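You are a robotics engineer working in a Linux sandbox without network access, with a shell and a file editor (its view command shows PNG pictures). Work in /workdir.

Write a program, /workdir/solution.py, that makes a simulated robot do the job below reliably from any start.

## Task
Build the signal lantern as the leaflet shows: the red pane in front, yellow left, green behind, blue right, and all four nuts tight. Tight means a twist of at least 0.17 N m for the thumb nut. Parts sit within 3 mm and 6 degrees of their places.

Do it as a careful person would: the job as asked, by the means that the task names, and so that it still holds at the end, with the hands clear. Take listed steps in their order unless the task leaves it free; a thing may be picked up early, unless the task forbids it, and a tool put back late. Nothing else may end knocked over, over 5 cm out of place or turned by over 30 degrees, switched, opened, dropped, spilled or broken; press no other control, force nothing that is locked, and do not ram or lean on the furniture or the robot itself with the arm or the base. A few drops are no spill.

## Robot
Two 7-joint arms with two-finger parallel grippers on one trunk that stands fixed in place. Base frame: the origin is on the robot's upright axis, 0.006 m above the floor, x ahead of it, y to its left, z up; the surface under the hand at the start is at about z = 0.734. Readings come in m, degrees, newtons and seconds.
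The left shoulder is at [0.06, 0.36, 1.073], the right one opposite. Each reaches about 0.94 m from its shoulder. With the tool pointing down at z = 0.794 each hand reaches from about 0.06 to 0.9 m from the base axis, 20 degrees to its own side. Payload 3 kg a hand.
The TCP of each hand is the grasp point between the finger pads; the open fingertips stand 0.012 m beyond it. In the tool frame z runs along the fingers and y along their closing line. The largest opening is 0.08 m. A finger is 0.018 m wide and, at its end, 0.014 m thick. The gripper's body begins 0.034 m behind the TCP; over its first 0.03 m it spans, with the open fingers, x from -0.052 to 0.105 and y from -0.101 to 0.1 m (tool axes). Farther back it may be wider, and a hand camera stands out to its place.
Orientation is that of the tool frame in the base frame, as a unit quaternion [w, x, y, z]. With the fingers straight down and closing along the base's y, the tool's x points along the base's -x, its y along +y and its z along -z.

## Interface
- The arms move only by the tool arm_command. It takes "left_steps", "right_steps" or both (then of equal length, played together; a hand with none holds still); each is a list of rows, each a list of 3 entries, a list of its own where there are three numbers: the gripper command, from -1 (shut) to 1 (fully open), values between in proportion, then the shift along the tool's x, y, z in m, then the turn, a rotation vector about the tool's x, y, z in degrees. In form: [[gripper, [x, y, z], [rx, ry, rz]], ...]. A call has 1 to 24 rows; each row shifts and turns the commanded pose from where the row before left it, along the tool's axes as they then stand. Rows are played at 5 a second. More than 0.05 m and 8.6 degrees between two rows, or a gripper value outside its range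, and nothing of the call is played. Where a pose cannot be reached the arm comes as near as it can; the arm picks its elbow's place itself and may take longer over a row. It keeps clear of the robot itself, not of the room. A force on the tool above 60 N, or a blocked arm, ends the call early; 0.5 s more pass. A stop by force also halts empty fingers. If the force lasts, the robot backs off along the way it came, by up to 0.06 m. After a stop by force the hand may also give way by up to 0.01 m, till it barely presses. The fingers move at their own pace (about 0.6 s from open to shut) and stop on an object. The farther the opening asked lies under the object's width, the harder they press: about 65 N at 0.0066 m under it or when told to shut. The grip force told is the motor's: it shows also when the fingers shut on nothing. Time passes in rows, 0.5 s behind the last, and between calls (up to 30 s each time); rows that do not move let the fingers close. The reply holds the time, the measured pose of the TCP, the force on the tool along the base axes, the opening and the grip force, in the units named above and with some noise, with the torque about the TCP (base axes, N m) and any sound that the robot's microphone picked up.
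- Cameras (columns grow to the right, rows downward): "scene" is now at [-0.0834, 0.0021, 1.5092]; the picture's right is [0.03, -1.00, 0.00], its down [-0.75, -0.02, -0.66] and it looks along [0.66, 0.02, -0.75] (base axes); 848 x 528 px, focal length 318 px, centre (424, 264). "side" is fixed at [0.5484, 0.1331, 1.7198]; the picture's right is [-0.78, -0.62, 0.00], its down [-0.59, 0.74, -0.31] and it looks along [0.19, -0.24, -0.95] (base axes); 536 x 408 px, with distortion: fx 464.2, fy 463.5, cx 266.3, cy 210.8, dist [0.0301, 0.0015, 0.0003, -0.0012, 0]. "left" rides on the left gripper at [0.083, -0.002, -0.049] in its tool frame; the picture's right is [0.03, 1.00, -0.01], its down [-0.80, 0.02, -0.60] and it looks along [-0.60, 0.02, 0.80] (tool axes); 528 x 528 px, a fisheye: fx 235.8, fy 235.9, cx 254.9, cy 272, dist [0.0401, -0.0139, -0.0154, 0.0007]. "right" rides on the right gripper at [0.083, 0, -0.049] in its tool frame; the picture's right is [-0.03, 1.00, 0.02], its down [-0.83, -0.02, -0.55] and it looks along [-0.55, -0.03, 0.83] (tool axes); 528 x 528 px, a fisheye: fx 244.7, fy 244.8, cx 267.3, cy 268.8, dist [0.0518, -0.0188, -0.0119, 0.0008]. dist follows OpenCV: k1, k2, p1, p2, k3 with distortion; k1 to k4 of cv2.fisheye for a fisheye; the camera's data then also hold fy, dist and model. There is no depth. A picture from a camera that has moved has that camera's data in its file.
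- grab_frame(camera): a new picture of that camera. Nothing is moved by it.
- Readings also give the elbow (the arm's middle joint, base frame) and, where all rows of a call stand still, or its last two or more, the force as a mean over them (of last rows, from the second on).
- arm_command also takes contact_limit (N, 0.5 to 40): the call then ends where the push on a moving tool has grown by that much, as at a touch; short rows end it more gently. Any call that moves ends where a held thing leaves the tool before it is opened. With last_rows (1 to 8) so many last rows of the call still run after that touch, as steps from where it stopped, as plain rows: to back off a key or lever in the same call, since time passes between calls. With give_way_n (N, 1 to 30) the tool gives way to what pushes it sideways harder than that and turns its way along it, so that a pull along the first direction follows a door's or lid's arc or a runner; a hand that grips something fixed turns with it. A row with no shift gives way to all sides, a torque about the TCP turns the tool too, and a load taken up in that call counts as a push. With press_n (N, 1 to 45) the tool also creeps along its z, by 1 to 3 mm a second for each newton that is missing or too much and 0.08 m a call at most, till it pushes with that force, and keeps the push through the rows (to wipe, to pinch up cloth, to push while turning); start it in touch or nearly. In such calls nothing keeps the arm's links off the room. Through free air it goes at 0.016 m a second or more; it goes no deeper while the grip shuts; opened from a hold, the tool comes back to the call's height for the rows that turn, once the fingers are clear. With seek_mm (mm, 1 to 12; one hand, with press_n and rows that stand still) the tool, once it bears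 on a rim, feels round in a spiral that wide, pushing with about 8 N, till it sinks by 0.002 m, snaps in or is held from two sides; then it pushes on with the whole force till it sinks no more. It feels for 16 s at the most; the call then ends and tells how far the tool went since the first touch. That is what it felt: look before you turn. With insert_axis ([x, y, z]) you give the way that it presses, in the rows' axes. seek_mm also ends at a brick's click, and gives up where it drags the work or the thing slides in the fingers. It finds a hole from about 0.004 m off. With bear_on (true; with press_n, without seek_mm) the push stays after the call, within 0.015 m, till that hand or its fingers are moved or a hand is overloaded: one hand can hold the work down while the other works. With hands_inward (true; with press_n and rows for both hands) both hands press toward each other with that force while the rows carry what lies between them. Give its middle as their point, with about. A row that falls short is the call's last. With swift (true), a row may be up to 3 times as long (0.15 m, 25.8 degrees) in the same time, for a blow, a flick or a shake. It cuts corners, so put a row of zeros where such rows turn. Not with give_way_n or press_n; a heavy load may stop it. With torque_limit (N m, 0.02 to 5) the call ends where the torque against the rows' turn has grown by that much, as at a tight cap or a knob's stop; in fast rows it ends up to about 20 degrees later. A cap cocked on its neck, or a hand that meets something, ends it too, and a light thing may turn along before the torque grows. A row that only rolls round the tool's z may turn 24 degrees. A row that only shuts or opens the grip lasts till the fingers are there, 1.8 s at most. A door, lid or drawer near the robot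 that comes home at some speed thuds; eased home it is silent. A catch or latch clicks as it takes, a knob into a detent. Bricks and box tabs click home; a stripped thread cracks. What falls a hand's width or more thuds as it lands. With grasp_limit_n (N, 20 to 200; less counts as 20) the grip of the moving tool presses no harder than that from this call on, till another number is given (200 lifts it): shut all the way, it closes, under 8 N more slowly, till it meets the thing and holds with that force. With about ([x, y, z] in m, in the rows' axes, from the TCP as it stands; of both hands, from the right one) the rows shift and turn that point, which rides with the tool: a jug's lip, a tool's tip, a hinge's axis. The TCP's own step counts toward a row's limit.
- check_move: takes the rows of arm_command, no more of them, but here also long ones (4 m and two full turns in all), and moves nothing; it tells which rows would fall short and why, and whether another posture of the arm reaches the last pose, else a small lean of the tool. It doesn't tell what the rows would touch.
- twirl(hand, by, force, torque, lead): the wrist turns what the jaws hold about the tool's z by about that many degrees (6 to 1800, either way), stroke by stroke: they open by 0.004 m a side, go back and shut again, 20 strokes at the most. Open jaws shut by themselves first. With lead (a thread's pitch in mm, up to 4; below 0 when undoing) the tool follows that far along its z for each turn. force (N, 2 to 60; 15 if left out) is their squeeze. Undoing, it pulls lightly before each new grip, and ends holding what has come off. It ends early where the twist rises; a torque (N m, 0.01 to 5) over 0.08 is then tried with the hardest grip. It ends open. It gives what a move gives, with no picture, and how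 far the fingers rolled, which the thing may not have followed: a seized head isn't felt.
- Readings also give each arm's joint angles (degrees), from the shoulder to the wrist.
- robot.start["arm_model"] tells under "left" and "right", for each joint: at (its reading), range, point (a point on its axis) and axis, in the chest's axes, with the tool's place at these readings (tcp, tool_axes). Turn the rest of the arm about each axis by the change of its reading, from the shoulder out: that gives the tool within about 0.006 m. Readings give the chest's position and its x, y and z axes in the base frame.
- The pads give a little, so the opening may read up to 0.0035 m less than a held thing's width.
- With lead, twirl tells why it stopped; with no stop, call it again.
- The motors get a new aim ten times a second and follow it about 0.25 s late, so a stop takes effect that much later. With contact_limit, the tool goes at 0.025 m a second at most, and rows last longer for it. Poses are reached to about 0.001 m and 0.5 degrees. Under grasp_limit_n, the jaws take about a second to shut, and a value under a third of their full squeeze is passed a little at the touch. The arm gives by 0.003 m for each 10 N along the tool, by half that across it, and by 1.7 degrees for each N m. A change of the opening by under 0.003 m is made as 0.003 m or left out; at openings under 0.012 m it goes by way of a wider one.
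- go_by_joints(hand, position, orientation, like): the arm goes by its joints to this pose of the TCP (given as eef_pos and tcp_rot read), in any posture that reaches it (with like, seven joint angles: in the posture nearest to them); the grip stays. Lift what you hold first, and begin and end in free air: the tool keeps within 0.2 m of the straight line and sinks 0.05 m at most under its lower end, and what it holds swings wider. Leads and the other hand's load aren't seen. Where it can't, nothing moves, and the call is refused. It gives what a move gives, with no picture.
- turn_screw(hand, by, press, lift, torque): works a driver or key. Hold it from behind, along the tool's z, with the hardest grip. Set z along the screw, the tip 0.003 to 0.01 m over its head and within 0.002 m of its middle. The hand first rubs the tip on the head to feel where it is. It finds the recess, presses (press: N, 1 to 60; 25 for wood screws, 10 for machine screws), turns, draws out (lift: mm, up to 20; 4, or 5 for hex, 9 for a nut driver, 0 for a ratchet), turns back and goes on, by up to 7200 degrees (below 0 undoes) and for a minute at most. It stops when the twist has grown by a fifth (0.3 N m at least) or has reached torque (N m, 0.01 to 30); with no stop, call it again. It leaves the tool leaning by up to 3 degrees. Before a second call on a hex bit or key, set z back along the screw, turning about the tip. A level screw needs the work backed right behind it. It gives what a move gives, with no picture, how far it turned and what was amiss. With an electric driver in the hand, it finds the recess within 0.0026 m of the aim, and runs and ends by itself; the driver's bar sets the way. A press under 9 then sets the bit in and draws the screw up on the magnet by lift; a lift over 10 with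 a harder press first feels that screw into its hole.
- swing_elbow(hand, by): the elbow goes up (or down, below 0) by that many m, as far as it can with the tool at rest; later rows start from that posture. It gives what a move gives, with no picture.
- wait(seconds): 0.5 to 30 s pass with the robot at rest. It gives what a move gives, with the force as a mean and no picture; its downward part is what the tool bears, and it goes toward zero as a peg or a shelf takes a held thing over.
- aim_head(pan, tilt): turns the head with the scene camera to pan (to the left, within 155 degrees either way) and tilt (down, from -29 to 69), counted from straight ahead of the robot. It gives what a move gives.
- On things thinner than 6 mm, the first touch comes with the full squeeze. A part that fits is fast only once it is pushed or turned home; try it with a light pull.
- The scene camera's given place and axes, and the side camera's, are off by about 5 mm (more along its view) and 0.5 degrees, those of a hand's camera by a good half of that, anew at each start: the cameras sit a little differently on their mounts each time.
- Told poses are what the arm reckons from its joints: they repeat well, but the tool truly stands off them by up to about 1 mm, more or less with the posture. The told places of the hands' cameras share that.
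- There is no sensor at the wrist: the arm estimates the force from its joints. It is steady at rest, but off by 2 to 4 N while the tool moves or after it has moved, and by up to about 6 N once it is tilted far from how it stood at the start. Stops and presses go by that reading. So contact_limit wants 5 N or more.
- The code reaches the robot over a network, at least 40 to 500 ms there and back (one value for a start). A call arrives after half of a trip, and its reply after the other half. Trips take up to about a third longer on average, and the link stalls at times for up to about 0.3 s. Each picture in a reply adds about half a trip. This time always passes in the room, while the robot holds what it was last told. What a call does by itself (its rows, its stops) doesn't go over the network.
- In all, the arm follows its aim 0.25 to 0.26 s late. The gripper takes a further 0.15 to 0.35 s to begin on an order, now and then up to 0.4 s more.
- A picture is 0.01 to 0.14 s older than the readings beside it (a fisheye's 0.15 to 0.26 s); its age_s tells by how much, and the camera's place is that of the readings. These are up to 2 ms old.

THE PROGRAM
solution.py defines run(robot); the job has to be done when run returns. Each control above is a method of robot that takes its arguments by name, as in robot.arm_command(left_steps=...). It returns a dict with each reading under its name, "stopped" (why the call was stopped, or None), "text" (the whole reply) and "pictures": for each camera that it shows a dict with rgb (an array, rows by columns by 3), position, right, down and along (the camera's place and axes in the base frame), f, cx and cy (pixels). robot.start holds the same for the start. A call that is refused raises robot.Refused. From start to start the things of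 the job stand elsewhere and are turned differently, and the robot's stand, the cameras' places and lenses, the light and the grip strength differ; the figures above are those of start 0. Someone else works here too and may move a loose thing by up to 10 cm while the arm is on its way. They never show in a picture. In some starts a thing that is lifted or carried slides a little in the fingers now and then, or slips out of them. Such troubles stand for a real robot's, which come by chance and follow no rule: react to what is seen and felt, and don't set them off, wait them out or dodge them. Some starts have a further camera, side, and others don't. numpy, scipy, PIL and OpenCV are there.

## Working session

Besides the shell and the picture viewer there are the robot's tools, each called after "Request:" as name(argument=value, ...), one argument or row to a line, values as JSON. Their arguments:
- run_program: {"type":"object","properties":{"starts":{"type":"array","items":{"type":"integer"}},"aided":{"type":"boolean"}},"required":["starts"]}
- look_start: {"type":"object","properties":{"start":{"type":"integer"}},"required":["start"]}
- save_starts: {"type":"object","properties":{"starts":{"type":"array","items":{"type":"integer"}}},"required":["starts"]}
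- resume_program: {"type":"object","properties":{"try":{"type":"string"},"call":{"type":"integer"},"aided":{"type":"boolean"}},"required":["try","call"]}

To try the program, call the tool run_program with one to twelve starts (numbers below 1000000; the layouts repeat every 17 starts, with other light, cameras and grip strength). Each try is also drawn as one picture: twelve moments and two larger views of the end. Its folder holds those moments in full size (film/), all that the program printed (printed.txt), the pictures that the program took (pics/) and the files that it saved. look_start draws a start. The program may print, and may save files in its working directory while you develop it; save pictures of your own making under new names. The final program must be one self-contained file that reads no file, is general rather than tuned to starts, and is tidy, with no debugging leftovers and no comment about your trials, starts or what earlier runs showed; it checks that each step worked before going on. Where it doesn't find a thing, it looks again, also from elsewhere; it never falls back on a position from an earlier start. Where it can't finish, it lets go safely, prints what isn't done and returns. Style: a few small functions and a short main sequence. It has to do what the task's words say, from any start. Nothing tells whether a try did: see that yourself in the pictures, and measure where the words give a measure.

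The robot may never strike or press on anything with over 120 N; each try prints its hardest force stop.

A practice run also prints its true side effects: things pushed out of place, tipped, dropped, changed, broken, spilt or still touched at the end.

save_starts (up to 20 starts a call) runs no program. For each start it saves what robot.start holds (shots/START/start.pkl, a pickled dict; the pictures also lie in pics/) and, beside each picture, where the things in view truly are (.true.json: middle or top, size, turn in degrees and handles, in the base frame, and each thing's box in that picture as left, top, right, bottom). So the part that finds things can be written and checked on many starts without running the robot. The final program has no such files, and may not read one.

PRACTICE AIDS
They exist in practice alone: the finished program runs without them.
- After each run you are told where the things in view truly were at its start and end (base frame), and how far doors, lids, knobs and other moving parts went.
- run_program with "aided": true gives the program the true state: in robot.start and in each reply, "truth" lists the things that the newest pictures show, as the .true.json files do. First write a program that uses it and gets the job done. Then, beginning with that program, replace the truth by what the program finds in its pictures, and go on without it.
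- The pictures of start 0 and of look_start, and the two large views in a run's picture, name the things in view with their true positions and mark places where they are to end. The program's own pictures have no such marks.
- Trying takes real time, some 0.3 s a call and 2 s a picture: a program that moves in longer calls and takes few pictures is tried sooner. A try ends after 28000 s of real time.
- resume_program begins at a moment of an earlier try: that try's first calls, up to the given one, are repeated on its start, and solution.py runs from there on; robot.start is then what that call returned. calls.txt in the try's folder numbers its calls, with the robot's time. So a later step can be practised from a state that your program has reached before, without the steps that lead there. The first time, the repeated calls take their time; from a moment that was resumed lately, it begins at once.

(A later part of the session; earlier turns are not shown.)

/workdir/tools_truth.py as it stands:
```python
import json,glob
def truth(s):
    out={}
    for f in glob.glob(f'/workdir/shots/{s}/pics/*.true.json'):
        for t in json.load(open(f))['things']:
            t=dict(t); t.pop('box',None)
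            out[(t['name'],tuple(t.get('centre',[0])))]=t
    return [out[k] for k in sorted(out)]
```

```bash
cd /workdir && cat src/50_bench.py src/60_grips.py src/70_handling.py
```

```text
# ---------------------------------------------------------------- the bench

class Bench:
    """The two hands and what is known of the things on the table."""

    def __init__(self, robot):
        self.hands = [Hand(robot, "left"), Hand(robot, "right")]
        self.level, self.size = 0.74, MM  # first guesses; calibrate measures both
        self.base = self.rim = None
        self.loose, self.fixed = [], []
        self.fitted, self.tight = [], []  # parts posed in the base's frame, and the tight nuts among them

    def lantern(self):
        if self.base is None:
            return []
        return [self.base] + [part.at(self.base.pose @ part.pose) for part in self.fitted]

    def things(self, but=None):
        return [thing for thing in self.lantern() + self.loose + self.fixed if thing is not but]

    def model(self, name):
        kind = KINDS[name]
        return Thing(name, kind.shape, Pose(None, (0, 0, self.level + kind.floor * self.size)), self.size)

    def free_places(self, name):
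        """The places on the base that still lack such a part."""
        places = [Pose(about_z(yaw), np.array(place) * self.size) for *place, yaw in KINDS[name].places]
        taken = [part.pose.p for part in self.fitted if part.name == name]
        return [place for place in places if all(norm(place.p - p) > 0.02 for p in taken)]

    def goals(self, name):
        return [self.base.pose @ place for place in self.free_places(name)]

    def slack_nuts(self):
        return [part for part in self.fitted if part.name == "nut" and part not in self.tight]

    def missing(self, name):
        """How many of those things should lie about but are not known."""
        known = [thing.name for thing in self.loose + [hand.held for hand in self.hands if hand.held]]
        return (len(self.free_places(name)) if KINDS[name].places else 1) - known.count(name)

    def replace(self, old, new):
        self.loose = [thing for thing in self.loose if thing is not old]
        if (old or new).name == "base":
            self.base = new
        elif new:
            self.loose.insert(0, new)

    def room(self, points, others):
        """How far each point on the table is from its rim and from the other things."""
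        inside = -(points[:, :2] @ self.rim[:, :2].T + self.rim[:, 2]).max(1)
        return np.min([inside, *(thing.distance(points + 5 * MM * UP) for thing in others)], axis=0)

    def other(self, hand):
        return self.hands[hand is self.hands[0]]

    def stand_by(self, hand, busy=()):
        """Takes an idle hand to where it watches the lantern, or farther off if a busy place is near."""
        pose = Pose(pointing_down(-hand.sign * 45), (0.45, hand.sign * 0.62, self.level + 0.3))
        if self.base and not hand.held and all(hand.sign * (p[1] - self.base.pose.p[1]) < 0.085 for p in busy):
            pose = Pose(pointing_down(-hand.sign * 80, 35), self.base.pose.p + (-0.05, hand.sign * 0.27, 0.24))
        if norm(hand.pose.p - pose.p) > 0.02 or norm(turn_of(hand.pose.R.T @ pose.R)) > 5:
            hand.travel(pose, self.level + CRUISE * self.size)

    def bring(self, hand, pose):
        """Takes one hand to the pose, with the other out of the way."""
        self.stand_by(self.other(hand), (hand.pose.p, pose.p))
        hand.travel(hand.within_reach(pose), self.level + CRUISE * self.size)

    def look(self, hand):
        view, other = hand.look(), self.other(hand)
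        view.screens.append(other.body(other.pose, other.opening))
        view.balance(self.level)
        return view

    def look_at(self, hand, point, yaw, pitch, slant, height):
        """A picture of the point, seen at slant degrees from the vertical, with the TCP at the height."""
        axes = pointing_down(yaw, pitch)
        camera = axes @ hand.camera
        back = (self.level + height + camera[2] - point[2]) * np.tan(np.radians(slant))
        place = point - about_z(yaw)[:, 0] * back - camera
        self.bring(hand, hand.within_reach(Pose(axes, (*place[:2], self.level + height)), 0.02))
        return self.look(hand)

    def overview(self, hand, attempt=0):
        """Pictures of that hand's half of the table; each attempt takes them from elsewhere."""
        shift, yaw = ((0, 0), (0.13, 40), (-0.1, -25))[attempt % 3]
        return [self.look_at(hand, np.array([x + shift, hand.sign * y, self.level]), -hand.sign * yaw, -12, 0, 0.3)
                for x, y in ((0.61, 0.12), (0.56, 0.31))]

    def find(self, model, views, count=1, others=None, area=AREA, tile=0.03):
        """Up to count things like the model which the pictures show and which are not among the others."""
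        kind = KINDS[model.name]
        others = self.things() if others is None else others
        solid = [other for other in others if not (kind.floor and "rack" in other.name)]
        likely = search(model, views, others, *area, kind.repeat, tile)[:4 + 3 * count]
        found = []
        for score, thing in sorted((rated(thing, shown, others) for _, thing, shown in likely), key=lambda r: -r[0]):
            middle = thing.point(kind.core.mean(0))[None]
            if all(other.distance(middle)[0] > 6 * MM for other in solid + found):
                DBG('cand', model.name, round(score, 2), thing.pose.p, round(yaw_of(thing.pose.R)), TRUTH(thing), level=2 if len(found) <= count and score > .5 else 9)
                if score > 0.6:
                    found.append(faced(thing, views)[0] if kind.mark else thing)
        return found[:count]

    def find_base(self, views):
        """Each picture is fitted alone, as the table's height and the kit's size are not yet known."""
        fits = [refine(thing, [view], (), (6, 6, 12, 0.01, 0.01, 5), (6, 4, 2.5, 1.5, 1.5))
                for view in views for _, thing, _ in search(self.model("base"), [view], (), *AREA, 90)[:5]]
        base, score = max(fits, key=lambda entry: entry[1], default=(None, 0))
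        if score < 0.65:
            raise Trouble("the base is not to be seen")
        return base

    def calibrate(self, first, views):
        """Measures the cameras' seats, the table's height and the kit's size on the base."""
        def unpack(x):
            base = Thing("base", first.shape, first.pose.moved(x[:3] * MM, x[3] * UP), first.size * (1 + x[4]))
            return base, {hand: Pose(turn(x[k + 3:k + 6]), x[k:k + 3] * MM) for hand, k in zip(self.hands, (5, 11))}

        def sightings(x):
            base, errors = unpack(x)
            return [(view.corrected(errors[hand]), base, ()) for hand in self.hands for view in views[hand]]

        base, x = first, None
        for hand in (None, *self.hands[::-1]):
            for yaw, pitch, slant in ((-30, 12, 40), (45, -22, 12), (90, 12, 40), (150, -5, 28)) if hand else ():
                views[hand].append(self.look_at(hand, base.point(50 * UP), -hand.sign * yaw, pitch, slant, 0.18))
            x, edges = fit(sightings, [8, 8, 15, 5, 0.05] + [2, 2, 3, 0.3, 0.3, 0.3] * 2, (10, 7, 5, 3, 2, 1.5, 1.5), x)
            base, errors = unpack(x)
            self.level, self.size = base.pose.p[2], base.size
        base, lead = faced(base, [view for view, _, _ in sightings(x)])
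        DBG('calib', x, base.pose.p * 1000, self.size * 127000, [round(agreement([e]), 2) for e in edges], lead, TRUTH(base))
        if agreement(edges) < 0.68 or lead < 0.2:
            raise Trouble("the pictures of the base do not agree")
        self.base = base
        for hand, error in errors.items():
            hand.camera_error = error

    def note_parts(self, views):
        for name in KINDS:
            if name != "base" and self.missing(name) > 0:
                self.loose += self.find(self.model(name), views, self.missing(name))
        if self.missing("nut") > 0 and not self.free_places("roof"):
            nut = self.model("nut")
            self.loose += self.find(nut.at(nut.pose.raised(ROOF_TOP * self.size)), views,
                                    area=self.base.pose.p[:2] + [[-0.09], [0.09]])

    def survey(self, attempt):
        wide = {hand: self.overview(hand, attempt) for hand in self.hands}
        self.calibrate(self.find_base([views[0] for views in wide.values()]), {hand: wide[hand][:1] for hand in wide})
        views = [view.corrected(hand.camera_error) for hand in wide for view in wide[hand]]
        self.fixed, self.rim = [find_leaflet(views, self.level)], find_rim(views, self.level)
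        self.note_parts(views)


# ---------------------------------------------------------------- choosing a grip

def twins(pose, step):
    """The pose turned about its z in steps; a step of 0 stands for any turn."""
    return [pose @ Pose(about_z(yaw)) for yaw in range(0, 360, step or 15)]


def open_width(part, room):
    return KINDS[part.name].width * part.size + 2 * room


def grips(part, slant):
    """(cost, tool pose in the part's frame) for the ways to hold the part, the plainest first."""
    kind = KINDS[part.name]
    yaws = range(0, kind.same, kind.repeat) if kind.same else (0,)
    leans = (0, -3, 3, -6, 6) if part.name in PANES else (0,)
    options = [(abs(pitch) / 10 + abs(lean) / 2, Pose(pointing_down(yaw, pitch, lean), kind.hold * part.size * UP))
               for yaw, pitch, lean in itertools.product(yaws, range(-slant, slant + 1, 8), leans)]
    return sorted(options, key=FIRST)


def strain(hand, tool, rise):
    """How awkward that pose of the tool is for the arm; infinite if it cannot get there from rise above."""
    if not hand.reaches(tool) or not hand.reaches(tool.raised(rise)):
        return np.inf
    return (hand.heading(tool)[1] / 120) ** 2 + max(0, 0.03 - hand.spare(tool)) / 0.015


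def crowding(bench, body, others):
    """How close the gripper comes to the other things; infinite if it is blocked."""
    if body.point(body.shape.frame)[:, 2].min() < bench.level:
        return np.inf
    gap = body.gap([thing for thing in others if thing.distance(body.pose.p[None])[0] < 0.17])
    return max(0, 0.012 - gap) / 0.003 if gap > 2 * MM else np.inf


def easiest(bench, hand, part, grip, poses, room, rise):
    """(effort, pose) for that pose of the part, or twin of it, in which it is held most easily by the grip."""
    options = [(strain(hand, twin @ grip, rise), twin) for pose in poses for twin in twins(pose, KINDS[part.name].same)]
    body, others = hand.body(Pose(), open_width(part, room)), bench.things(but=part)
    best = (np.inf, None)
    for cost, pose in sorted(options, key=FIRST):
        if cost < best[0]:
            best = min(best, (cost + crowding(bench, body.at(pose @ grip), others), pose), key=FIRST)
    return best


def easiest_goal(bench, hand, part, grip, goals):
    return easiest(bench, hand, part, grip, goals, 4 * MM, (KINDS[part.name].entry + 25) * part.size)


def plan_grip(bench, part, goals, slant):
    """(effort, hand, tool pose in the part's frame) for the easiest way to take the part to one of the goals."""
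    best = (np.inf, None, None)
    for (cost, grip), hand in itertools.product(grips(part, slant), bench.hands):
        if cost < best[0] - 0.3:
            taking, twin = easiest(bench, hand, part, grip, [part.pose], 8 * MM, 0.03)
            if cost + taking < best[0] - 0.3:
                placing, _ = easiest_goal(bench, hand, part, grip, goals)
                best = min(best, (cost + taking + placing, hand, part.pose.inverse() @ twin @ grip), key=FIRST)
    return best


def free_spots(bench):
    """A roomy spot on the table for each hand."""
    spots = grid((0.42, -0.42), (0.7, 0.43), 0.02, bench.level).reshape(-1, 3)
    room = np.minimum(bench.room(spots, bench.things()), 0.13)
    return [Pose(None, spots[np.argmax(room - 0.1 * norm(spots[:, :2] - (0.55, 0.2 * hand.sign)))])
            for hand in bench.hands]


def building_site(bench):
    """Where both hands can work on the base, with room round it; its own place if that will do."""
    base = bench.base
    spots = np.concatenate([[base.pose.p], grid((0.44, -0.2), (0.72, 0.21), 0.01, bench.level).reshape(-1, 3)])
    plate = base.point(grid((-PLATE, -PLATE), (PLATE + 1, PLATE + 1), PLATE / 2, 0).reshape(-1, 3)) - base.pose.p
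    room = bench.room((spots[:, None] + plate).reshape(-1, 3), bench.things(but=base)).reshape(len(spots), -1).min(1)
    spare = np.array([min(hand.spare(Pose(pointing_down(0), p + 0.24 * UP)) for hand in bench.hands) for p in spots])
    way = norm(spots - base.pose.p)
    cramped, stretched = np.maximum(0.07 - room, 0) / 0.03, np.maximum(0.11 - spare, 0) / 0.015
    return spots[np.argmin(cramped ** 2 + stretched ** 2 + way / 0.2 + (way > 0) + 100 * (room < 0.012))]


# ---------------------------------------------------------------- taking and setting down

def spot(bench, part, views, others, radius=0.02):
    """The part where the pictures show it now, within radius of where it was last seen; else None."""
    score, seen = rated(part, views, others)
    DBG('spot', part.name, score, (seen.pose.p - part.pose.p) * 1000, TRUTH(seen))
    if score > 0.8:
        return seen
    model = part.at(Pose(part.pose.R, part.pose.p * UP))
    for near in bench.find(model, views, 1, others, part.pose.p[:2] + [[-radius], [radius]], radius / 3):
        alike = twins(near.pose, KINDS[part.name].repeat)
        return part.at(min(alike, key=lambda pose: norm(turn_of(pose.R.T @ part.pose.R))))
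    return None


def find_lantern(bench, views):
    """Finds the lantern again by its roof or, while that is not on, by its base."""
    top = next((part for part in bench.lantern() if part.name == "roof"), bench.base)
    seen = spot(bench, top, views, bench.loose, 0.12)
    if seen:
        turned, lead = faced(seen, views)
        seen = turned if top is bench.base and lead > 0.5 else seen
        bench.base = bench.base.at(seen.pose @ top.pose.inverse() @ bench.base.pose)


def grips_it(hand, part):
    width = open_width(part, 0)
    return 0.8 * width - 1.5 * MM < hand.opening < width + 4 * MM


def check_hold(hand):
    part = hand.held
    if not grips_it(hand, part):
        hand.held = None
        raise Trouble(f"the {part.name} is not in the {hand.side} hand")


def take(bench, part, hand, grip):
    """Grips the part and lifts it a little. If it is seen to have shifted, only notes that."""
    DBG('take', part.name, hand.side, round(hand.heading(part.pose @ grip)[1]), 180 - tilt_of(grip.R), hand.spare(part.pose @ grip))
    hand.width = 0.08
    bench.bring(hand, (part.pose @ grip).raised(0.055))
    seen = spot(bench, part, [bench.look(hand)], bench.things(but=part))
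    if seen is None:
        raise Trouble(f"the {part.name} is no longer where it was")
    bench.replace(part, seen)
    if norm(seen.pose.p - part.pose.p) > 6 * MM or norm(turn_of(seen.pose.R.T @ part.pose.R)) > 10:
        return
    hand.jaws(open_width(part, 8 * MM))
    hand.settle((seen.pose @ grip).raised(0.027), 0.5 * MM)
    if not hand.feel(hand.aim.raised(-0.027), 0.025, 8):
        raise Trouble(f"the fingers met something beside the {part.name}")
    hand.jaws(0, grasp_limit_n=200 if part.name == "base" else 40)
    hand.play(hand.pause(3))
    hand.held = part.at(hand.pose.inverse() @ seen.pose)
    check_hold(hand)
    bench.replace(seen, None)
    hand.feel(hand.aim.raised(0.028), 0.025, 35)
    check_hold(hand)


def release(hand, part):
    hand.jaws(open_width(part, 4 * MM))
    hand.held = None
    if not hand.feel(hand.aim.raised(0.025), 0.025, 10):
        raise Trouble(f"the fingers do not come off the {part.name}")
    hand.go(hand.within_reach(hand.aim.raised(0.03)), speed=0.1)


def choose_goal(bench, hand, goals):
    cost, goal = easiest_goal(bench, hand, hand.held, hand.held.pose.inverse(), goals)
    if cost == np.inf:
        raise Trouble(f"the {hand.held.name} cannot be placed as it sits in the hand")
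    return goal


def set_down(bench, hand, goals):
    """Stands the held part on the table at the easiest of the goals."""
    part, goal = hand.held, choose_goal(bench, hand, goals)
    tool = goal @ part.pose.inverse()
    bench.bring(hand, tool.raised(0.06))
    check_hold(hand)
    limit = 17 if part.name == "base" else 6
    if hand.feel(tool.raised(0.008), 0.025, limit + 2):
        hand.feel(tool.raised(-0.008), 0.008, limit)
    check_hold(hand)
    DBG('set down', part.name, (hand.pose.p - tool.p) * 1000)
    if hand.pose.p[2] - tool.p[2] > 0.01:
        raise Trouble(f"something is in the way under the {part.name}")
    bench.replace(None, part.at(goal))
    release(hand, part)


def make_room(bench):
    """Moves the base to where both hands can work on it, unless it stands there already."""
    site = building_site(bench)
    DBG('site', site, bench.base.pose.p)
    if norm(site - bench.base.pose.p) > 0.015:
        goals = [Pose(bench.base.pose.R, site)]
        _, hand, grip = plan_grip(bench, bench.base, goals, KINDS["base"].slant)
        if hand:
            take(bench, bench.base, hand, grip)
        if not hand or not hand.held:
            raise Trouble("the base cannot be taken")
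        set_down(bench, hand, goals)
        find_lantern(bench, [bench.look_at(hand, bench.base.point(50 * UP), 0, 0, 30, 0.2)])


def fetch(bench, name):
    """The hand that has taken such a part. If no grip suits both ends, the part goes by way of a free spot."""
    def best_plan(goals, slant):
        plans = [(*plan_grip(bench, part, goals, slant), part) for part in bench.loose if part.name == name]
        DBG('plan', name, [round(plan[0], 1) for plan in plans], slant)
        return min(plans, key=FIRST, default=(np.inf, None, None, None))

    for _ in range(6):
        for hand in bench.hands:
            if hand.held:
                return hand
        direct = plan = best_plan(bench.goals(name), KINDS[name].slant)
        if direct[0] > 6:
            cost, *rest = best_plan(free_spots(bench), 48)
            plan = min(direct, (cost + 3, *rest), key=FIRST)
        _, hand, grip, part = plan
        if hand is None:
            raise Trouble(f"no {name} is to be seen that a hand can get at")
        take(bench, part, hand, grip)
        if hand.held and plan is not direct:
            set_down(bench, hand, free_spots(bench))
    raise Trouble(f"no grip on the {name} suits its place")
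```

```bash
cd /workdir && cat src/80_fitting.py src/90_main.py dev/dbg.py dev/fake.py dev/ed.py
```

```text
# ---------------------------------------------------------------- fitting a part

def seat(held, x):
    """The held part shifted and turned in the tool's frame."""
    return held.at(Pose(turn(x[3:6]), np.multiply(x[:3], MM)) @ held.pose)


def seat_spread(held):
    return (3, 0.5, 3, 0.4, 4, 0.4) if held.name in ("post", *PANES) else (3, 0.5, 3, 1, 4, 3)


def follow_slide(bench, hand, views):
    """Finds the held part again, which may have slid or swung between the pads."""
    held, others = hand.held, bench.things()

    def tried(start):
        slid = seat(held, start)
        x, edges = fit(lambda x: [(view, held.at(hand.pose @ seat(slid, x).pose), others) for view in views],
                       seat_spread(held), (6, 4, 2.5, 1.5))
        return agreement(edges) - 0.07 * any(start), seat(slid, x)

    options = [tried((x, 0, z, 0, pitch, 0)) for x in (0, -5, 5) for z in (0, 7) for pitch in (0, -7, 7, -14, 14)]
    score, hand.held = max(options, key=FIRST)
    DBG('slide', options[0][0], score, (hand.held.point(KINDS[held.name].hold * UP) - held.point(KINDS[held.name].hold * UP)) * 1000, turn_of(hand.held.pose.R @ held.pose.R.T))


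def sight(bench, hand):
    """Measures the lantern, and the held part against it, with the cameras of both hands."""
    own, second = bench.look(hand), bench.look(bench.other(hand))
    if hand.held:
        check_hold(hand)
        follow_slide(bench, hand, [own, second])
    held, base = hand.held, bench.base

    def sightings(x):
        bench.base = base.at(base.pose.moved(x[6:9] * MM, x[9] * UP))
        hand.held = held and seat(held, x)
        things = [*([hand.load()] if held else []), *bench.lantern()]
        return [(view, thing, [other for other in things + bench.loose if other is not thing])
                for thing in things for view in (own, second.shifted(x[10:] * MM))
                if thing is things[0] or thing.name in ("base", "post", "roof")]

    x, edges = fit(sightings, [*seat_spread(held or base), 2, 2, 0.5, 1.5, 1, 1, 1], (6, 4, 2.5, 1.5, 1.5))
    DBG('sight', x.round(2), round(agreement(edges[2 if held else 0:]), 2), [round(agreement([e]), 2) for e in edges])
    DBG('     base', TRUTH(bench.base), '| held', held and TRUTH(hand.load()))
    if agreement(edges[2 if held else 0:]) < 0.45:
        bench.base = base
        raise Trouble("the lantern is no longer where it was")
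    return [own, second.shifted(x[10:] * MM)]


def see_play(bench, views):
    """Measures how the posts and the roof sit within their play."""
    things = bench.things() + [hand.load() for hand in bench.hands if hand.held]
    for index, part in enumerate(things[1:1 + len(bench.fitted)]):
        if part.name in ("post", "roof"):
            others = [thing for thing in things if thing is not part]
            seen, score = refine(part, views, others, (0.15, 0.15, 0.1, 0.01, 0.01, 1.5))
            bench.fitted[index] = part.at(bench.base.pose.inverse() @ seen.pose)
            DBG('     play', part.name, round(score, 2), bench.fitted[index].pose.p / bench.size, wrap(yaw_of(bench.fitted[index].pose.R), 90))


def between_posts(bench, place):
    """A pane's place, lined up with the grooves of its two posts."""
    ends = []
    for end in place.outer(np.array([(-40, 0, 100), (40, 0, 100)]) * bench.size):
        post = min((part for part in bench.fitted if part.name == "post"), key=lambda part: norm(part.pose.p - end))
        ends.append(min(post.point(circle(9, 101, 4)), key=lambda groove: norm(groove - end)))
    way, middle = ends[1] - ends[0], (ends[0] + ends[1]) / 2
    return Pose(about_z(np.degrees(np.arctan2(way[1], way[0]))), (*middle[:2], place.p[2]))


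def lower(hand, home):
    """Lowers the hand by touch toward the height home: slowly where its part enters and where it lands."""
    kind = KINDS[hand.held.name]
    entered = max(kind.entry * hand.held.size - 5 * MM, 3 * MM)
    for height, speed, extra in ((entered, 0.005, 0), (3 * MM, 0.02, 3), (-kind.push * 0.6 * MM, 0.005, 0)):
        drop = hand.aim.p[2] - home - height
        if drop > 0.1 * MM and not hand.feel(hand.aim.raised(-drop), speed, kind.push + extra):
            break
    check_hold(hand)


def insert(bench, hand):
    """Lowers the held part into a free place of the lantern, and gives that place."""
    name = hand.held.name
    entry = KINDS[name].entry * bench.size
    place = bench.base.pose.inverse() @ choose_goal(bench, hand, bench.goals(name))

    def tool(height=0.0):
        exact = between_posts(bench, place) if name in PANES else place
        return (bench.base.pose @ exact @ hand.held.pose.inverse()).raised(height)

    def is_home(attempt):
        DBG('home?', name, (hand.pose.p - tool().p) * 1000)
        return -3 * MM < hand.pose.p[2] - tool().p[2] < (1.5 + 0.2 * attempt) * MM

    bench.bring(hand, tool(entry + 0.025))
    bench.stand_by(bench.other(hand))
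    sight(bench, hand)
    for attempt, (x, y) in enumerate([(0, 0), (0, 0), (MM, 0), (-MM, 0), (0, MM), (0, -MM)]):
        hand.go(tool(entry + 6 * MM), speed=0.05)
        views = sight(bench, hand)
        if name in PANES:
            see_play(bench, views)
        hand.settle(tool(entry + 2 * MM) @ Pose(None, (x, y, 0)))
        lower(hand, tool().p[2])
        if not is_home(attempt):
            sight(bench, hand)
        if not is_home(attempt):
            lower(hand, tool().p[2])
        if is_home(attempt):
            return place
        hand.feel(hand.aim.raised(tool(entry + 6 * MM).p[2] - hand.aim.p[2]), 0.02, 40)
    raise Trouble(f"the {name} does not go into its place")


def is_fitted(bench, part, views):
    """Whether the pictures show the part, which is posed in the base's frame."""
    others = [other.at(bench.base.pose @ other.pose) for other in bench.fitted if other is not part]
    score, seen = rated(part.at(bench.base.pose @ part.pose), views, [bench.base, *others, *bench.loose])
    DBG('fitted?', part.name, score, (seen.pose.p - bench.base.pose.outer(part.pose.p)) * 1000, [0], TRUTH(seen))
    return score > 0.4


def fit_part(bench, name):
    hand = fetch(bench, name)
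    place = insert(bench, hand)
    bench.fitted.append(hand.held.at(place))
    release(hand, hand.held)
    hand.width = 0.08
    hand.go(hand.within_reach(hand.aim.raised(max(bench.level + 0.16 - hand.aim.p[2], 0.01))), speed=0.1)
    views = sight(bench, hand)
    if not is_fitted(bench, bench.fitted[-1], views):
        raise Trouble(f"the {name} is not seen in its place")
    see_play(bench, views)


# ---------------------------------------------------------------- tightening a nut

def nut_grip(bench, nut, angle):
    """The tool's pose on a fitted nut, turned by angle from where its back is toward the chimney."""
    stud = bench.base.pose.outer(nut.point(KINDS["nut"].hold * UP))
    x, y, _ = bench.base.pose.p - stud
    return Pose(pointing_down(np.degrees(np.arctan2(y, x)) + angle), stud)


def reach_nut(bench, nut):
    """Sets the open jaws of a hand round the nut. Gives the hand, and the angles between which it can turn."""
    angles = {hand: [angle for angle in range(54, -55, -6) if hand.reaches(nut_grip(bench, nut, angle))]
              for hand in bench.hands}
    hand = max(angles, key=lambda hand: len(angles[hand]) - abs(hand.heading(nut_grip(bench, nut, 0))[1]) / 200)
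    if len(angles[hand]) < 10:
        raise Trouble("no hand can turn the nut")
    first, last = angles[hand][0], angles[hand][-1]
    DBG('tighten', hand.side, first, last, hand.heading(nut_grip(bench, nut, 0))[1])
    hand.width = 0.08
    bench.bring(hand, nut_grip(bench, nut, first).raised(0.04))
    bench.stand_by(bench.other(hand))
    sight(bench, hand)
    hand.width = open_width(nut, 6 * MM)
    hand.go(nut_grip(bench, nut, first).raised(0.015), speed=0.05)
    if not hand.feel(nut_grip(bench, nut, first), 0.02, 8):
        raise Trouble("the fingers met something beside the nut")
    return hand, first, last


def regrip(hand, nut, tool):
    """Lets go of the nut, turns back to the pose of the tool and grips it again."""
    hand.width = open_width(nut, 6 * MM)
    rows = hand.pause(1) + hand.rolls(turn_of(hand.aim.R.T @ tool.R)[2], 23) + hand.rows_to(tool, 0.02) + hand.pause(1)
    hand.width = 0
    if not hand.play(rows + hand.pause(2), grasp_limit_n=40) or not grips_it(hand, nut):
        raise Trouble("the nut is not on its stud")


def nip_up(hand, sweep, zero):
    """Turns the nut in small steps with the hardest grip, and tells whether it has become tight.

    A single reading of the twist is uncertain, so the mean of several has to lie well over what is asked.
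    """
    hand.jaws(0, grasp_limit_n=200)
    twists = [0.0] * 10
    while sweep > 0:
        step = 2 if np.mean(twists[-2:]) > 0.1 else 4
        hand.play(hand.rolls(step, step))
        twists.append(hand.twist - zero)
        sweep -= step
        if np.mean(twists[-4:]) > 2 * TIGHT or np.mean(twists[-10:]) > 1.6 * TIGHT:
            DBG('twists', zero, twists[10:])
            return True
    DBG('twists', zero, twists[10:])
    return False


def tighten(bench, nut):
    """Runs the nut down its stud stroke by stroke, and nips it up where it begins to resist."""
    hand, first, last = reach_nut(bench, nut)
    sweep, seated = first - last, ROOF_TOP * nut.size
    idle = [hand.twist]  # what the arm reads while nothing resists
    for turned in range(0, 4000, sweep):
        regrip(hand, nut, nut_grip(bench, nut, first))
        pace = 22 if nut.pose.p[2] > seated + 1.5 * MM else 12
        if hand.play(hand.rows_to(hand.aim.raised(-0.7 * MM), 0.02) + hand.rolls(sweep, pace), torque_limit=0.3):
            idle.append(hand.twist)
            nut.pose = nut.pose.raised(max(-PITCH * sweep / 360, seated - nut.pose.p[2]))
        if hand.stopped or turned > 2700:
            regrip(hand, nut, nut_grip(bench, nut, first))
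            if nip_up(hand, min(sweep, 72), np.median(idle)):
                DBG('tight', turned)
                bench.tight.append(nut)
                release(hand, nut)
                hand.jaws(0.08)
                return find_lantern(bench, [bench.look(hand), bench.look(bench.other(hand))])
    raise Trouble("the nut does not get tight")


# ---------------------------------------------------------------- the job

def withdraw(bench):
    """Raises both hands; one that holds no part opens a little first."""
    for hand in bench.hands:
        if not hand.held:
            hand.jaws(hand.opening + 8 * MM)
        rise = bench.level + CRUISE * bench.size - hand.pose.p[2]
        if rise > 0.02:
            hand.aim = hand.pose
            hand.feel(hand.within_reach(hand.pose.raised(rise)), 0.025, 30)
        hand.width = 0 if hand.held else 0.08


def review_lantern(bench):
    """Checks whether the last part is really in its place, and whether the next has dropped into its own."""
    views = [bench.look_at(hand, bench.base.point(80 * UP), -hand.sign * yaw, 0, 35, 0.25)
             for hand in bench.hands[::-1] for yaw in (30, 120)]
    find_lantern(bench, views)
    if bench.fitted and not is_fitted(bench, bench.fitted[-1], views):
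        bench.fitted.pop()
    for name in ORDER[len(bench.fitted):][:1]:
        parts = [bench.model(name).at(place) for place in bench.free_places(name)]
        bench.fitted += [part for part in parts if bench.missing(name) > 0 and is_fitted(bench, part, views)][:1]


def look_again(bench, attempt):
    """Checks all that is known against new pictures, and searches for what is missing."""
    withdraw(bench)
    if bench.rim is not None:
        views = [view for hand in bench.hands for view in bench.overview(hand, attempt)]
        review_lantern(bench)
        seen = [rated(thing, nearest(views, thing.pose.p), bench.things(but=thing)) for thing in bench.loose]
        DBG('again', [(thing.name, round(float(score), 2)) for score, thing in seen].__repr__())
        bench.loose = [thing for score, thing in seen if score > 0.65]
        bench.note_parts(views)


def persist(bench, step, *arguments):
    """Does a step; where it goes wrong, looks again and starts it anew."""
    for attempt in itertools.count():
        try:
            if attempt:
                look_again(bench, attempt - 1)
            return step(*arguments)
        except Trouble as trouble:
            DBG('TROUBLE', trouble)
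            if attempt == 4:
                raise
            print(f"Trying again: {trouble}.")


def build_up_to(bench, count):
    """Sees to it that the first count parts of the leaflet are fitted, and that the nuts among them are tight."""
    while len(bench.fitted) < count or bench.slack_nuts():
        if bench.slack_nuts():
            tighten(bench, bench.slack_nuts()[0])
        else:
            fit_part(bench, ORDER[len(bench.fitted)])


def let_go(bench):
    """Sets down what is still held, and takes the hands away from the work."""
    withdraw(bench)
    for hand in bench.hands:
        if hand.held:
            set_down(bench, hand, free_spots(bench))
    for hand in bench.hands:
        bench.stand_by(hand, [hand.shoulder])


def run(robot):
    bench = Bench(robot)
    attempts = itertools.count()
    try:
        persist(bench, lambda: bench.survey(next(attempts)))
        persist(bench, make_room, bench)
        for count in range(1, len(ORDER) + 1):
            persist(bench, build_up_to, bench, count)
        print("The lantern is built and its nuts are tight.")
    except (Trouble, robot.Refused) as trouble:
        print(f"Not done: {trouble}. Still to be fitted: {', '.join(ORDER[len(bench.fitted):])}.")
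    let_go(bench)
import pickle, time
np.set_printoptions(precision=3, suppress=True, linewidth=220)
_LOG = open('log.txt', 'w')
_STATE = {'n': 0, 'views': [], 'calls': 0, 'bench': None, 'robot': None, 'snaps': {}}
def DBG(*a, level=1):
    if level < 9:
        print('[%d]' % _STATE['calls'], *[round(float(v), 4) if isinstance(v, (float, np.floating)) else (np.array(v) if isinstance(v, list) else v) for v in a], file=_LOG, flush=True)
class _Spy:
    def __init__(s, robot): s._r = robot; s.start = robot.start; s.Refused = robot.Refused
    def __getattr__(s, name):
        f = getattr(s._r, name)
        def call(**kw):
            _STATE['calls'] += 1
            r = f(**kw)
            if name == 'grab_frame':
                _STATE['pic'] = r
                _STATE['truth'] = (r.get('truth') or []) + (_STATE.get('truth', []) if _STATE.get('last') == _STATE['calls'] - 1 else []); _STATE['last'] = _STATE['calls']
            elif name != 'wait':
                side = kw.get('hand') or ('left' if 'left_steps' in kw else 'right')
                opts = {k: v for k, v in kw.items() if not k.endswith('steps')}
                extra = [l for l in r['text'].split('\n') if not l.startswith(('t:', 'left_', 'right_', 'chest', 'head pan', 'left joints', 'right joints'))]
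                if opts or extra or r['stopped']:
                    DBG('   .', name, side, opts, 'p', np.array(r[side + '_eef_pos']) * 1000, 'F', r[side + '_ft_force'], 'T', r[side + '_ft_torque'], 'w', r[side + '_opening'], r[side + '_grip_force'], ' | '.join(extra).replace('the force on the tool changed by as much as was asked; the commanded pose now lies on the row\'s line, as far along as the tool got', 'TOUCH'))
            return r
        return call
_look = Hand.look
def _spy_look(self):
    v = _look(self); r = _STATE['pic']; b = _STATE['bench']
    P = lambda p: (p.R, p.p)
    rec = dict(pic=r['pictures'][self.side], side=self.side, tool=P(self.pose), opening=self.opening, error=P(self.camera_error), truth=r.get('truth'),
               held=self.held and (self.held.name, P(self.held.pose)), call=_STATE['calls'])
    if b is not None:
        rec.update(level=b.level, size=b.size, base=b.base and P(b.base.pose), loose=[(t.name, P(t.pose)) for t in b.loose], fixed=[(P(t.pose), t.shape.boxes) for t in b.fixed], rim=b.rim,
                   fitted=[(t.name, P(t.pose)) for t in b.fitted], hands=[dict(error=P(h.camera_error), camera=h.camera, width=h.width, aim=P(h.aim), held=h.held and (h.held.name, P(h.held.pose))) for h in b.hands])
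    rec['pic'] = {k: x for k, x in rec['pic'].items() if k != 'rgb'}
    rec['png'] = cv2.imencode('.png', r['pictures'][self.side]['rgb'])[1]
    pickle.dump(rec, open('v%04d.pkl' % _STATE['calls'], 'wb'))
    return v
Hand.look = _spy_look
_init = Bench.__init__
def _spy_init(self, robot):
    _init(self, robot if isinstance(robot, _Spy) else _Spy(robot)); _STATE['bench'] = self
Bench.__init__ = _spy_init
def TRUTH(thing):
    T = _STATE.get('truth') or []
    c = thing.point((0, 0, {'base': 64, 'roof': 36.15, 'candle': 26.45, 'post': 50.5, 'nut': 7.15}.get(thing.name, 49.5)))
    T = sorted([t for t in T if thing.name in t['name'] and 'rack' not in t['name']], key=lambda t: norm(c - t['centre']))
    return 'vs truth %s yaw %.1f/%s tilt %.1f/%s' % (((c - T[0]['centre']) * 1000).round(1), yaw_of(thing.pose.R), T[0]['yaw'], tilt_of(thing.pose.R), T[0]['tilt']) if T else ''
# kinematic dry run of the planning on all layouts
exec(open('/workdir/dev/d2.py').read())
LOG=[]
def DBG(*a,level=1):
    if a[0]=='take': LOG.append('%s/%s%s'%(a[1],a[2][0],'' if abs(a[4])<1 else '%.0f'%a[4]))
    if a[0]=='plan' and min(a[2],default=9)>3: LOG.append('(%.1f)'%min(a[2],default=99))
    if a[0] in('set down',): LOG.append('SET')
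    if a[0]=='site': LOG.append('site(%.2f,%.2f)'%tuple(a[1][:2]))
    if a[0]=='tighten': LOG.append('T%s%d'%(a[1][0],a[2]-a[3]))
    if a[0]=='TROUBLE': LOG.append(str(a[1])); raise KeyError(a[1])
class Fake:
    class Refused(Exception): pass
    def __init__(s,st): s.start=st; s.P={k:Pose(rot_of(st[k+'_tcp_rot']),st[k+'_eef_pos']) for k in('left','right')}; s.w={'left':.08,'right':.08}; s.hard=False; s.turned=0; s.t=0; s.n=0; s.B=None
    def reply(s,stopped=None):
        r={'stopped':stopped}
        for k,P in s.P.items():
            q=Rotation.from_matrix(P.R).as_quat(); r.update({k+'_tcp_rot':[q[3],*q[:3]],k+'_eef_pos':P.p,k+'_ft_torque':[0,0,.5*s.hard],k+'_opening':s.w[k]})
        return r
    def wait(s,seconds): return s.reply()
    def arm_command(s,**kw):
        k='left' if 'left_steps' in kw else 'right'; rows=kw[k+'_steps']; assert 0<len(rows)<=24; s.n+=1; s.t+=.8
        h=s.B.hands[k=='right']; o=s.B.other(h)
        for g,d,r in rows:
            assert norm(np.array(d))<=.05 and (norm(np.array(r))<=8.6 or (not any(d) and not any(r[:2]) and abs(r[2])<=24)) and -1<=g<=1,(g,d,r)
            s.P[k]=s.P[k]@Pose(turn(r),d); s.w[k]=max((g+1)*.04,open_width(h.held,0) if h.held else 0); s.t+=max(.2,norm(np.array(d))/.025*('contact_limit' in kw))
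            if norm(np.array(d))>.012 or (norm(np.array(r))>4 and s.P[k].p[2]>s.B.level+.16):
                body=h.body(s.P[k],s.w[k]); T=s.B.things()+[o.body(o.pose,o.opening)]
                for t in T:
                    if t.distance(s.P[k].p[None])[0]<.2:
                        g1=body.gap([t]); g2=h.held.at(s.P[k]@h.held.pose).gap([t]) if h.held else 1
                        if min(g1,g2)<(.02 if t.name=='hand' else .006): LOG.append('NEAR:%s %.0f/%.0f'%(t.name,g1*1000,g2*1000))
        if 'grasp_limit_n' in kw: s.hard=kw['grasp_limit_n']==200
        if 'torque_limit' in kw:
            s.turned+=sum(r[2][2] for r in rows)
            if s.turned>2100: s.turned=0; return s.reply('torque')
        return s.reply()
grips_it=lambda h,p:True; sight=lambda b,h:[]; see_play=lambda b,v:None; spot=lambda b,p,*a:p; is_fitted=lambda *a:True; find_lantern=lambda *a:None
Bench.look=lambda b,h:None
def lower(hand,home): hand.feel(hand.aim.raised(home-hand.aim.p[2]),.02)
for s in map(int,sys.argv[1:]):
    st=pickle.load(open(f'shots/{s}/start.pkl','rb')); T=truth(s); b=[t for t in T if 'base' in t['name']][0]; R=Fake(st); LOG.clear(); t0=time.time()
    def survey(B,attempt):
        R.B=B; B.level,B.size=b['foot_top_z'][0],b['size'][0]/127
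        def mk(n,t): m=B.model(n); return m.at(Pose(about_z(t['yaw']),(*t['centre'][:2],m.pose.p[2])))
        B.base=mk('base',b); B.rim=np.array([[-1,0,.3],[1,0,-1.0],[0,1,-.55],[0,-1,-.55]])
        B.loose=[mk(n,t) for n in KINDS if n!='base' for t in T if n in t['name'] and ('rack' in n)==('rack' in t['name'])]
        far=max(t.point(t.shape.frame)[:,0].max() for t in B.things())
        B.fixed=[Thing("leaflet",Shape().box(50,0,50,290,0,290),Pose(turn((0,15,0)),(max(far+.03,.86),0,B.level)))]
    Bench.survey=survey
    try: run(R)
    except KeyError: pass
    print(s,' '.join(LOG),'| %.0fs sim, %d calls, %.0fs cpu'%(R.t,R.n,time.time()-t0),flush=True)
import re
def sub(f,a,b):
    f='/workdir/'+f; s=open(f).read(); assert s.count(a)==1,(f,a,s.count(a)); open(f,'w').write(s.replace(a,b))
def func(f,name,new):
    """replace a top-level function (or delete it if new is empty)"""
    f='/workdir/'+f; s=open(f).read()
    m=re.search(r'^def %s\(.*?(?=^def |^class |^# ---|^@|\Z)'%name,s,re.S|re.M); assert m,name
    open(f,'w').write(s[:m.start()]+(new.strip('\n')+'\n\n\n' if new else '')+s[m.end():])
def meth(f,name,new):
    f='/workdir/'+f; s=open(f).read()
    m=re.search(r'^    def %s\(.*?\n(?=\n    def |\n    @|\n\n|\n?\Z)'%name,s,re.S|re.M); assert m,name
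    open(f,'w').write(s[:m.start()]+(new.strip('\n')+'\n' if new else '')+s[m.end()+(0 if new else 1):])
```

View /workdir/pics/a.png

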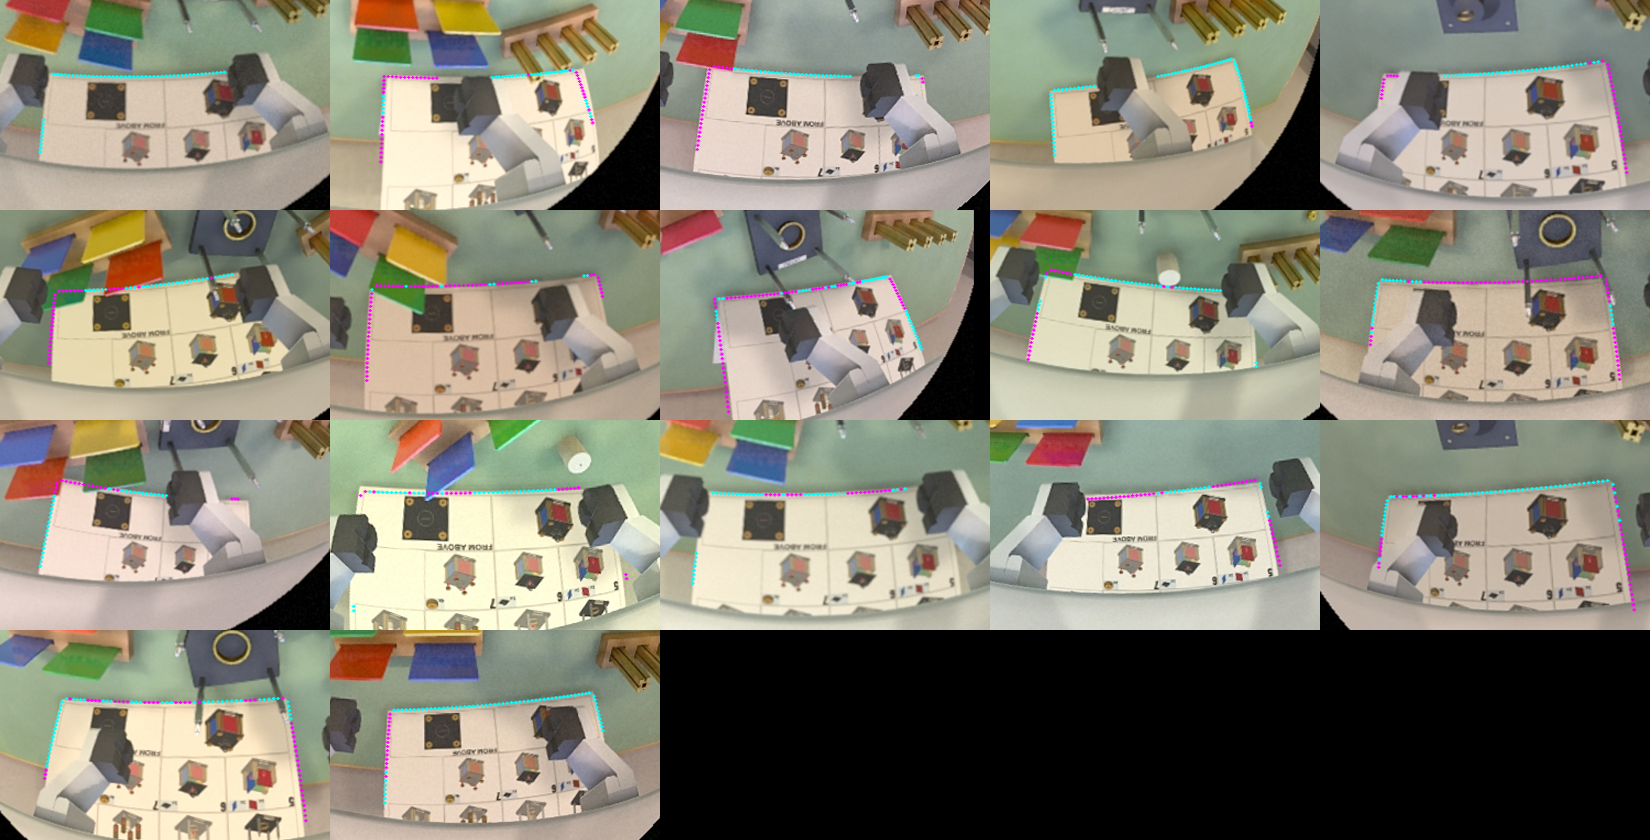

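```bash
cd /workdir && cat dev/t19.py dev/d2.py && ls runs | tail -40
```

```text
exec(open('/workdir/dev/d2.py').read())
L={}; ims=[]; sets=[]
for f in sorted(glob.glob('runs/007_start*/pics.pkl')):
    s=int(f.split('start')[1].split('/')[0]); P=pickle.load(open(f,'rb')); sets.append((s,[mkview(p) for k,p in P.items() if k!='scene']))
for run in ('016_start0','016_start1','016_start5','016_start13','010_start9'):
    F=views(run); sets.append((int(run.split('start')[1]),[load(F[k]) for k in sorted(F)[:4]]))
for s,V in sets:
    T=truth(s%17); b=[t for t in T if 'base' in t['name']][0]; z=b['foot_top_z'][0]
    for v in V: v.balance(z)
    t0=time.time(); l=find_leaflet(V,z); L[s%17]=((l.pose.R,l.pose.p),l.shape.boxes,find_rim(V,z)); lo,hi=l.shape.boxes[0]
    c=l.point((0,(lo[1]+hi[1])/2,0))
    print(s,s%17,(c[:2]*1000).round(),'yaw',round(yaw_of(l.pose.R),1),'lean',round(tilt_of(l.pose.R)),'w',hi[1]-lo[1]-16,'%.0fs'%(time.time()-t0))
    m=Thing('l',Shape(8).box(1,(lo[1]+hi[1])/2,1,(hi[1]-lo[1])/2-8,0,340,STEEL),l.pose)
    ims.append(overlay(V[2],[m],330,centre=c+(.03,0,.05),half=150)[60:270])
pickle.dump(L,open('dev/rooms.pkl','wb')); mont(ims,5)
import sys, pickle, glob, time
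sys.path.insert(0,"/workdir")
for _f in sorted(glob.glob('/workdir/src/*.py')): exec(compile(open(_f).read(),_f,'exec'))
np.set_printoptions(precision=2,suppress=True,linewidth=200)
exec(open('/workdir/dev/show.py').read())
from tools_truth import truth
def DBG(*a,level=1):
    if level<9: print(*[round(float(v),3) if isinstance(v,(float,np.floating)) else v for v in a])
def TRUTH(t): return ''
def load(f):
    r=pickle.load(open(f,'rb')); p=dict(r['pic']); p['rgb']=cv2.imdecode(r['png'],1)
    v=View(p); v.tool=Pose(*r['tool']); v.screens=[Thing('hand',gripper_shape(r['opening']/MM),v.tool)]
    v=v.corrected(Pose(*r['error'])); v.balance(r.get('level',.74)); v.rec=r
    s=r.get('size',MM); mk=lambda n,p:Thing(n,KINDS[n].shape,Pose(*p),s)
    v.base=mk('base',r['base']) if r.get('base') else None
    v.loose=[mk(*x) for x in r.get('loose',[])]; v.racks=[mk(*x) for x in r.get('racks',[])]
    v.fitted=[(lambda t:t.at(v.base.pose@t.pose))(mk(*x)) for x in r.get('fitted',[])] if v.base else []
    v.held=(lambda t:t.at(v.tool@t.pose))(mk(*r['held'])) if r['held'] else None
    v.things=[t for t in [v.base,*v.fitted,*v.loose,v.held] if t]
    return v
def views(run): return {int(f[-8:-4]):f for f in sorted(glob.glob(f'/workdir/runs/{run}/v*.pkl'))}
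def rot_of(q): return Rotation.from_quat([q[1], q[2], q[3], q[0]]).as_matrix()
def mkview(p,w=80):
    v=View(p); v.tool=Pose(rot_of(p['q']),p['p']); v.screens=[Thing('hand',gripper_shape(w),v.tool)]; return v
002_start13
003_start13
005_start9
006_start9
007_start102
007_start104
007_start105
007_start106
007_start107
007_start108
007_start110
007_start113
007_start114
007_start115
007_start116
007_start117
008_start9
009_start9
010_start13
010_start9
011_start9
012_start9
013_start9
014_start9
015_start9
016_start0
016_start1
016_start13
016_start5
```

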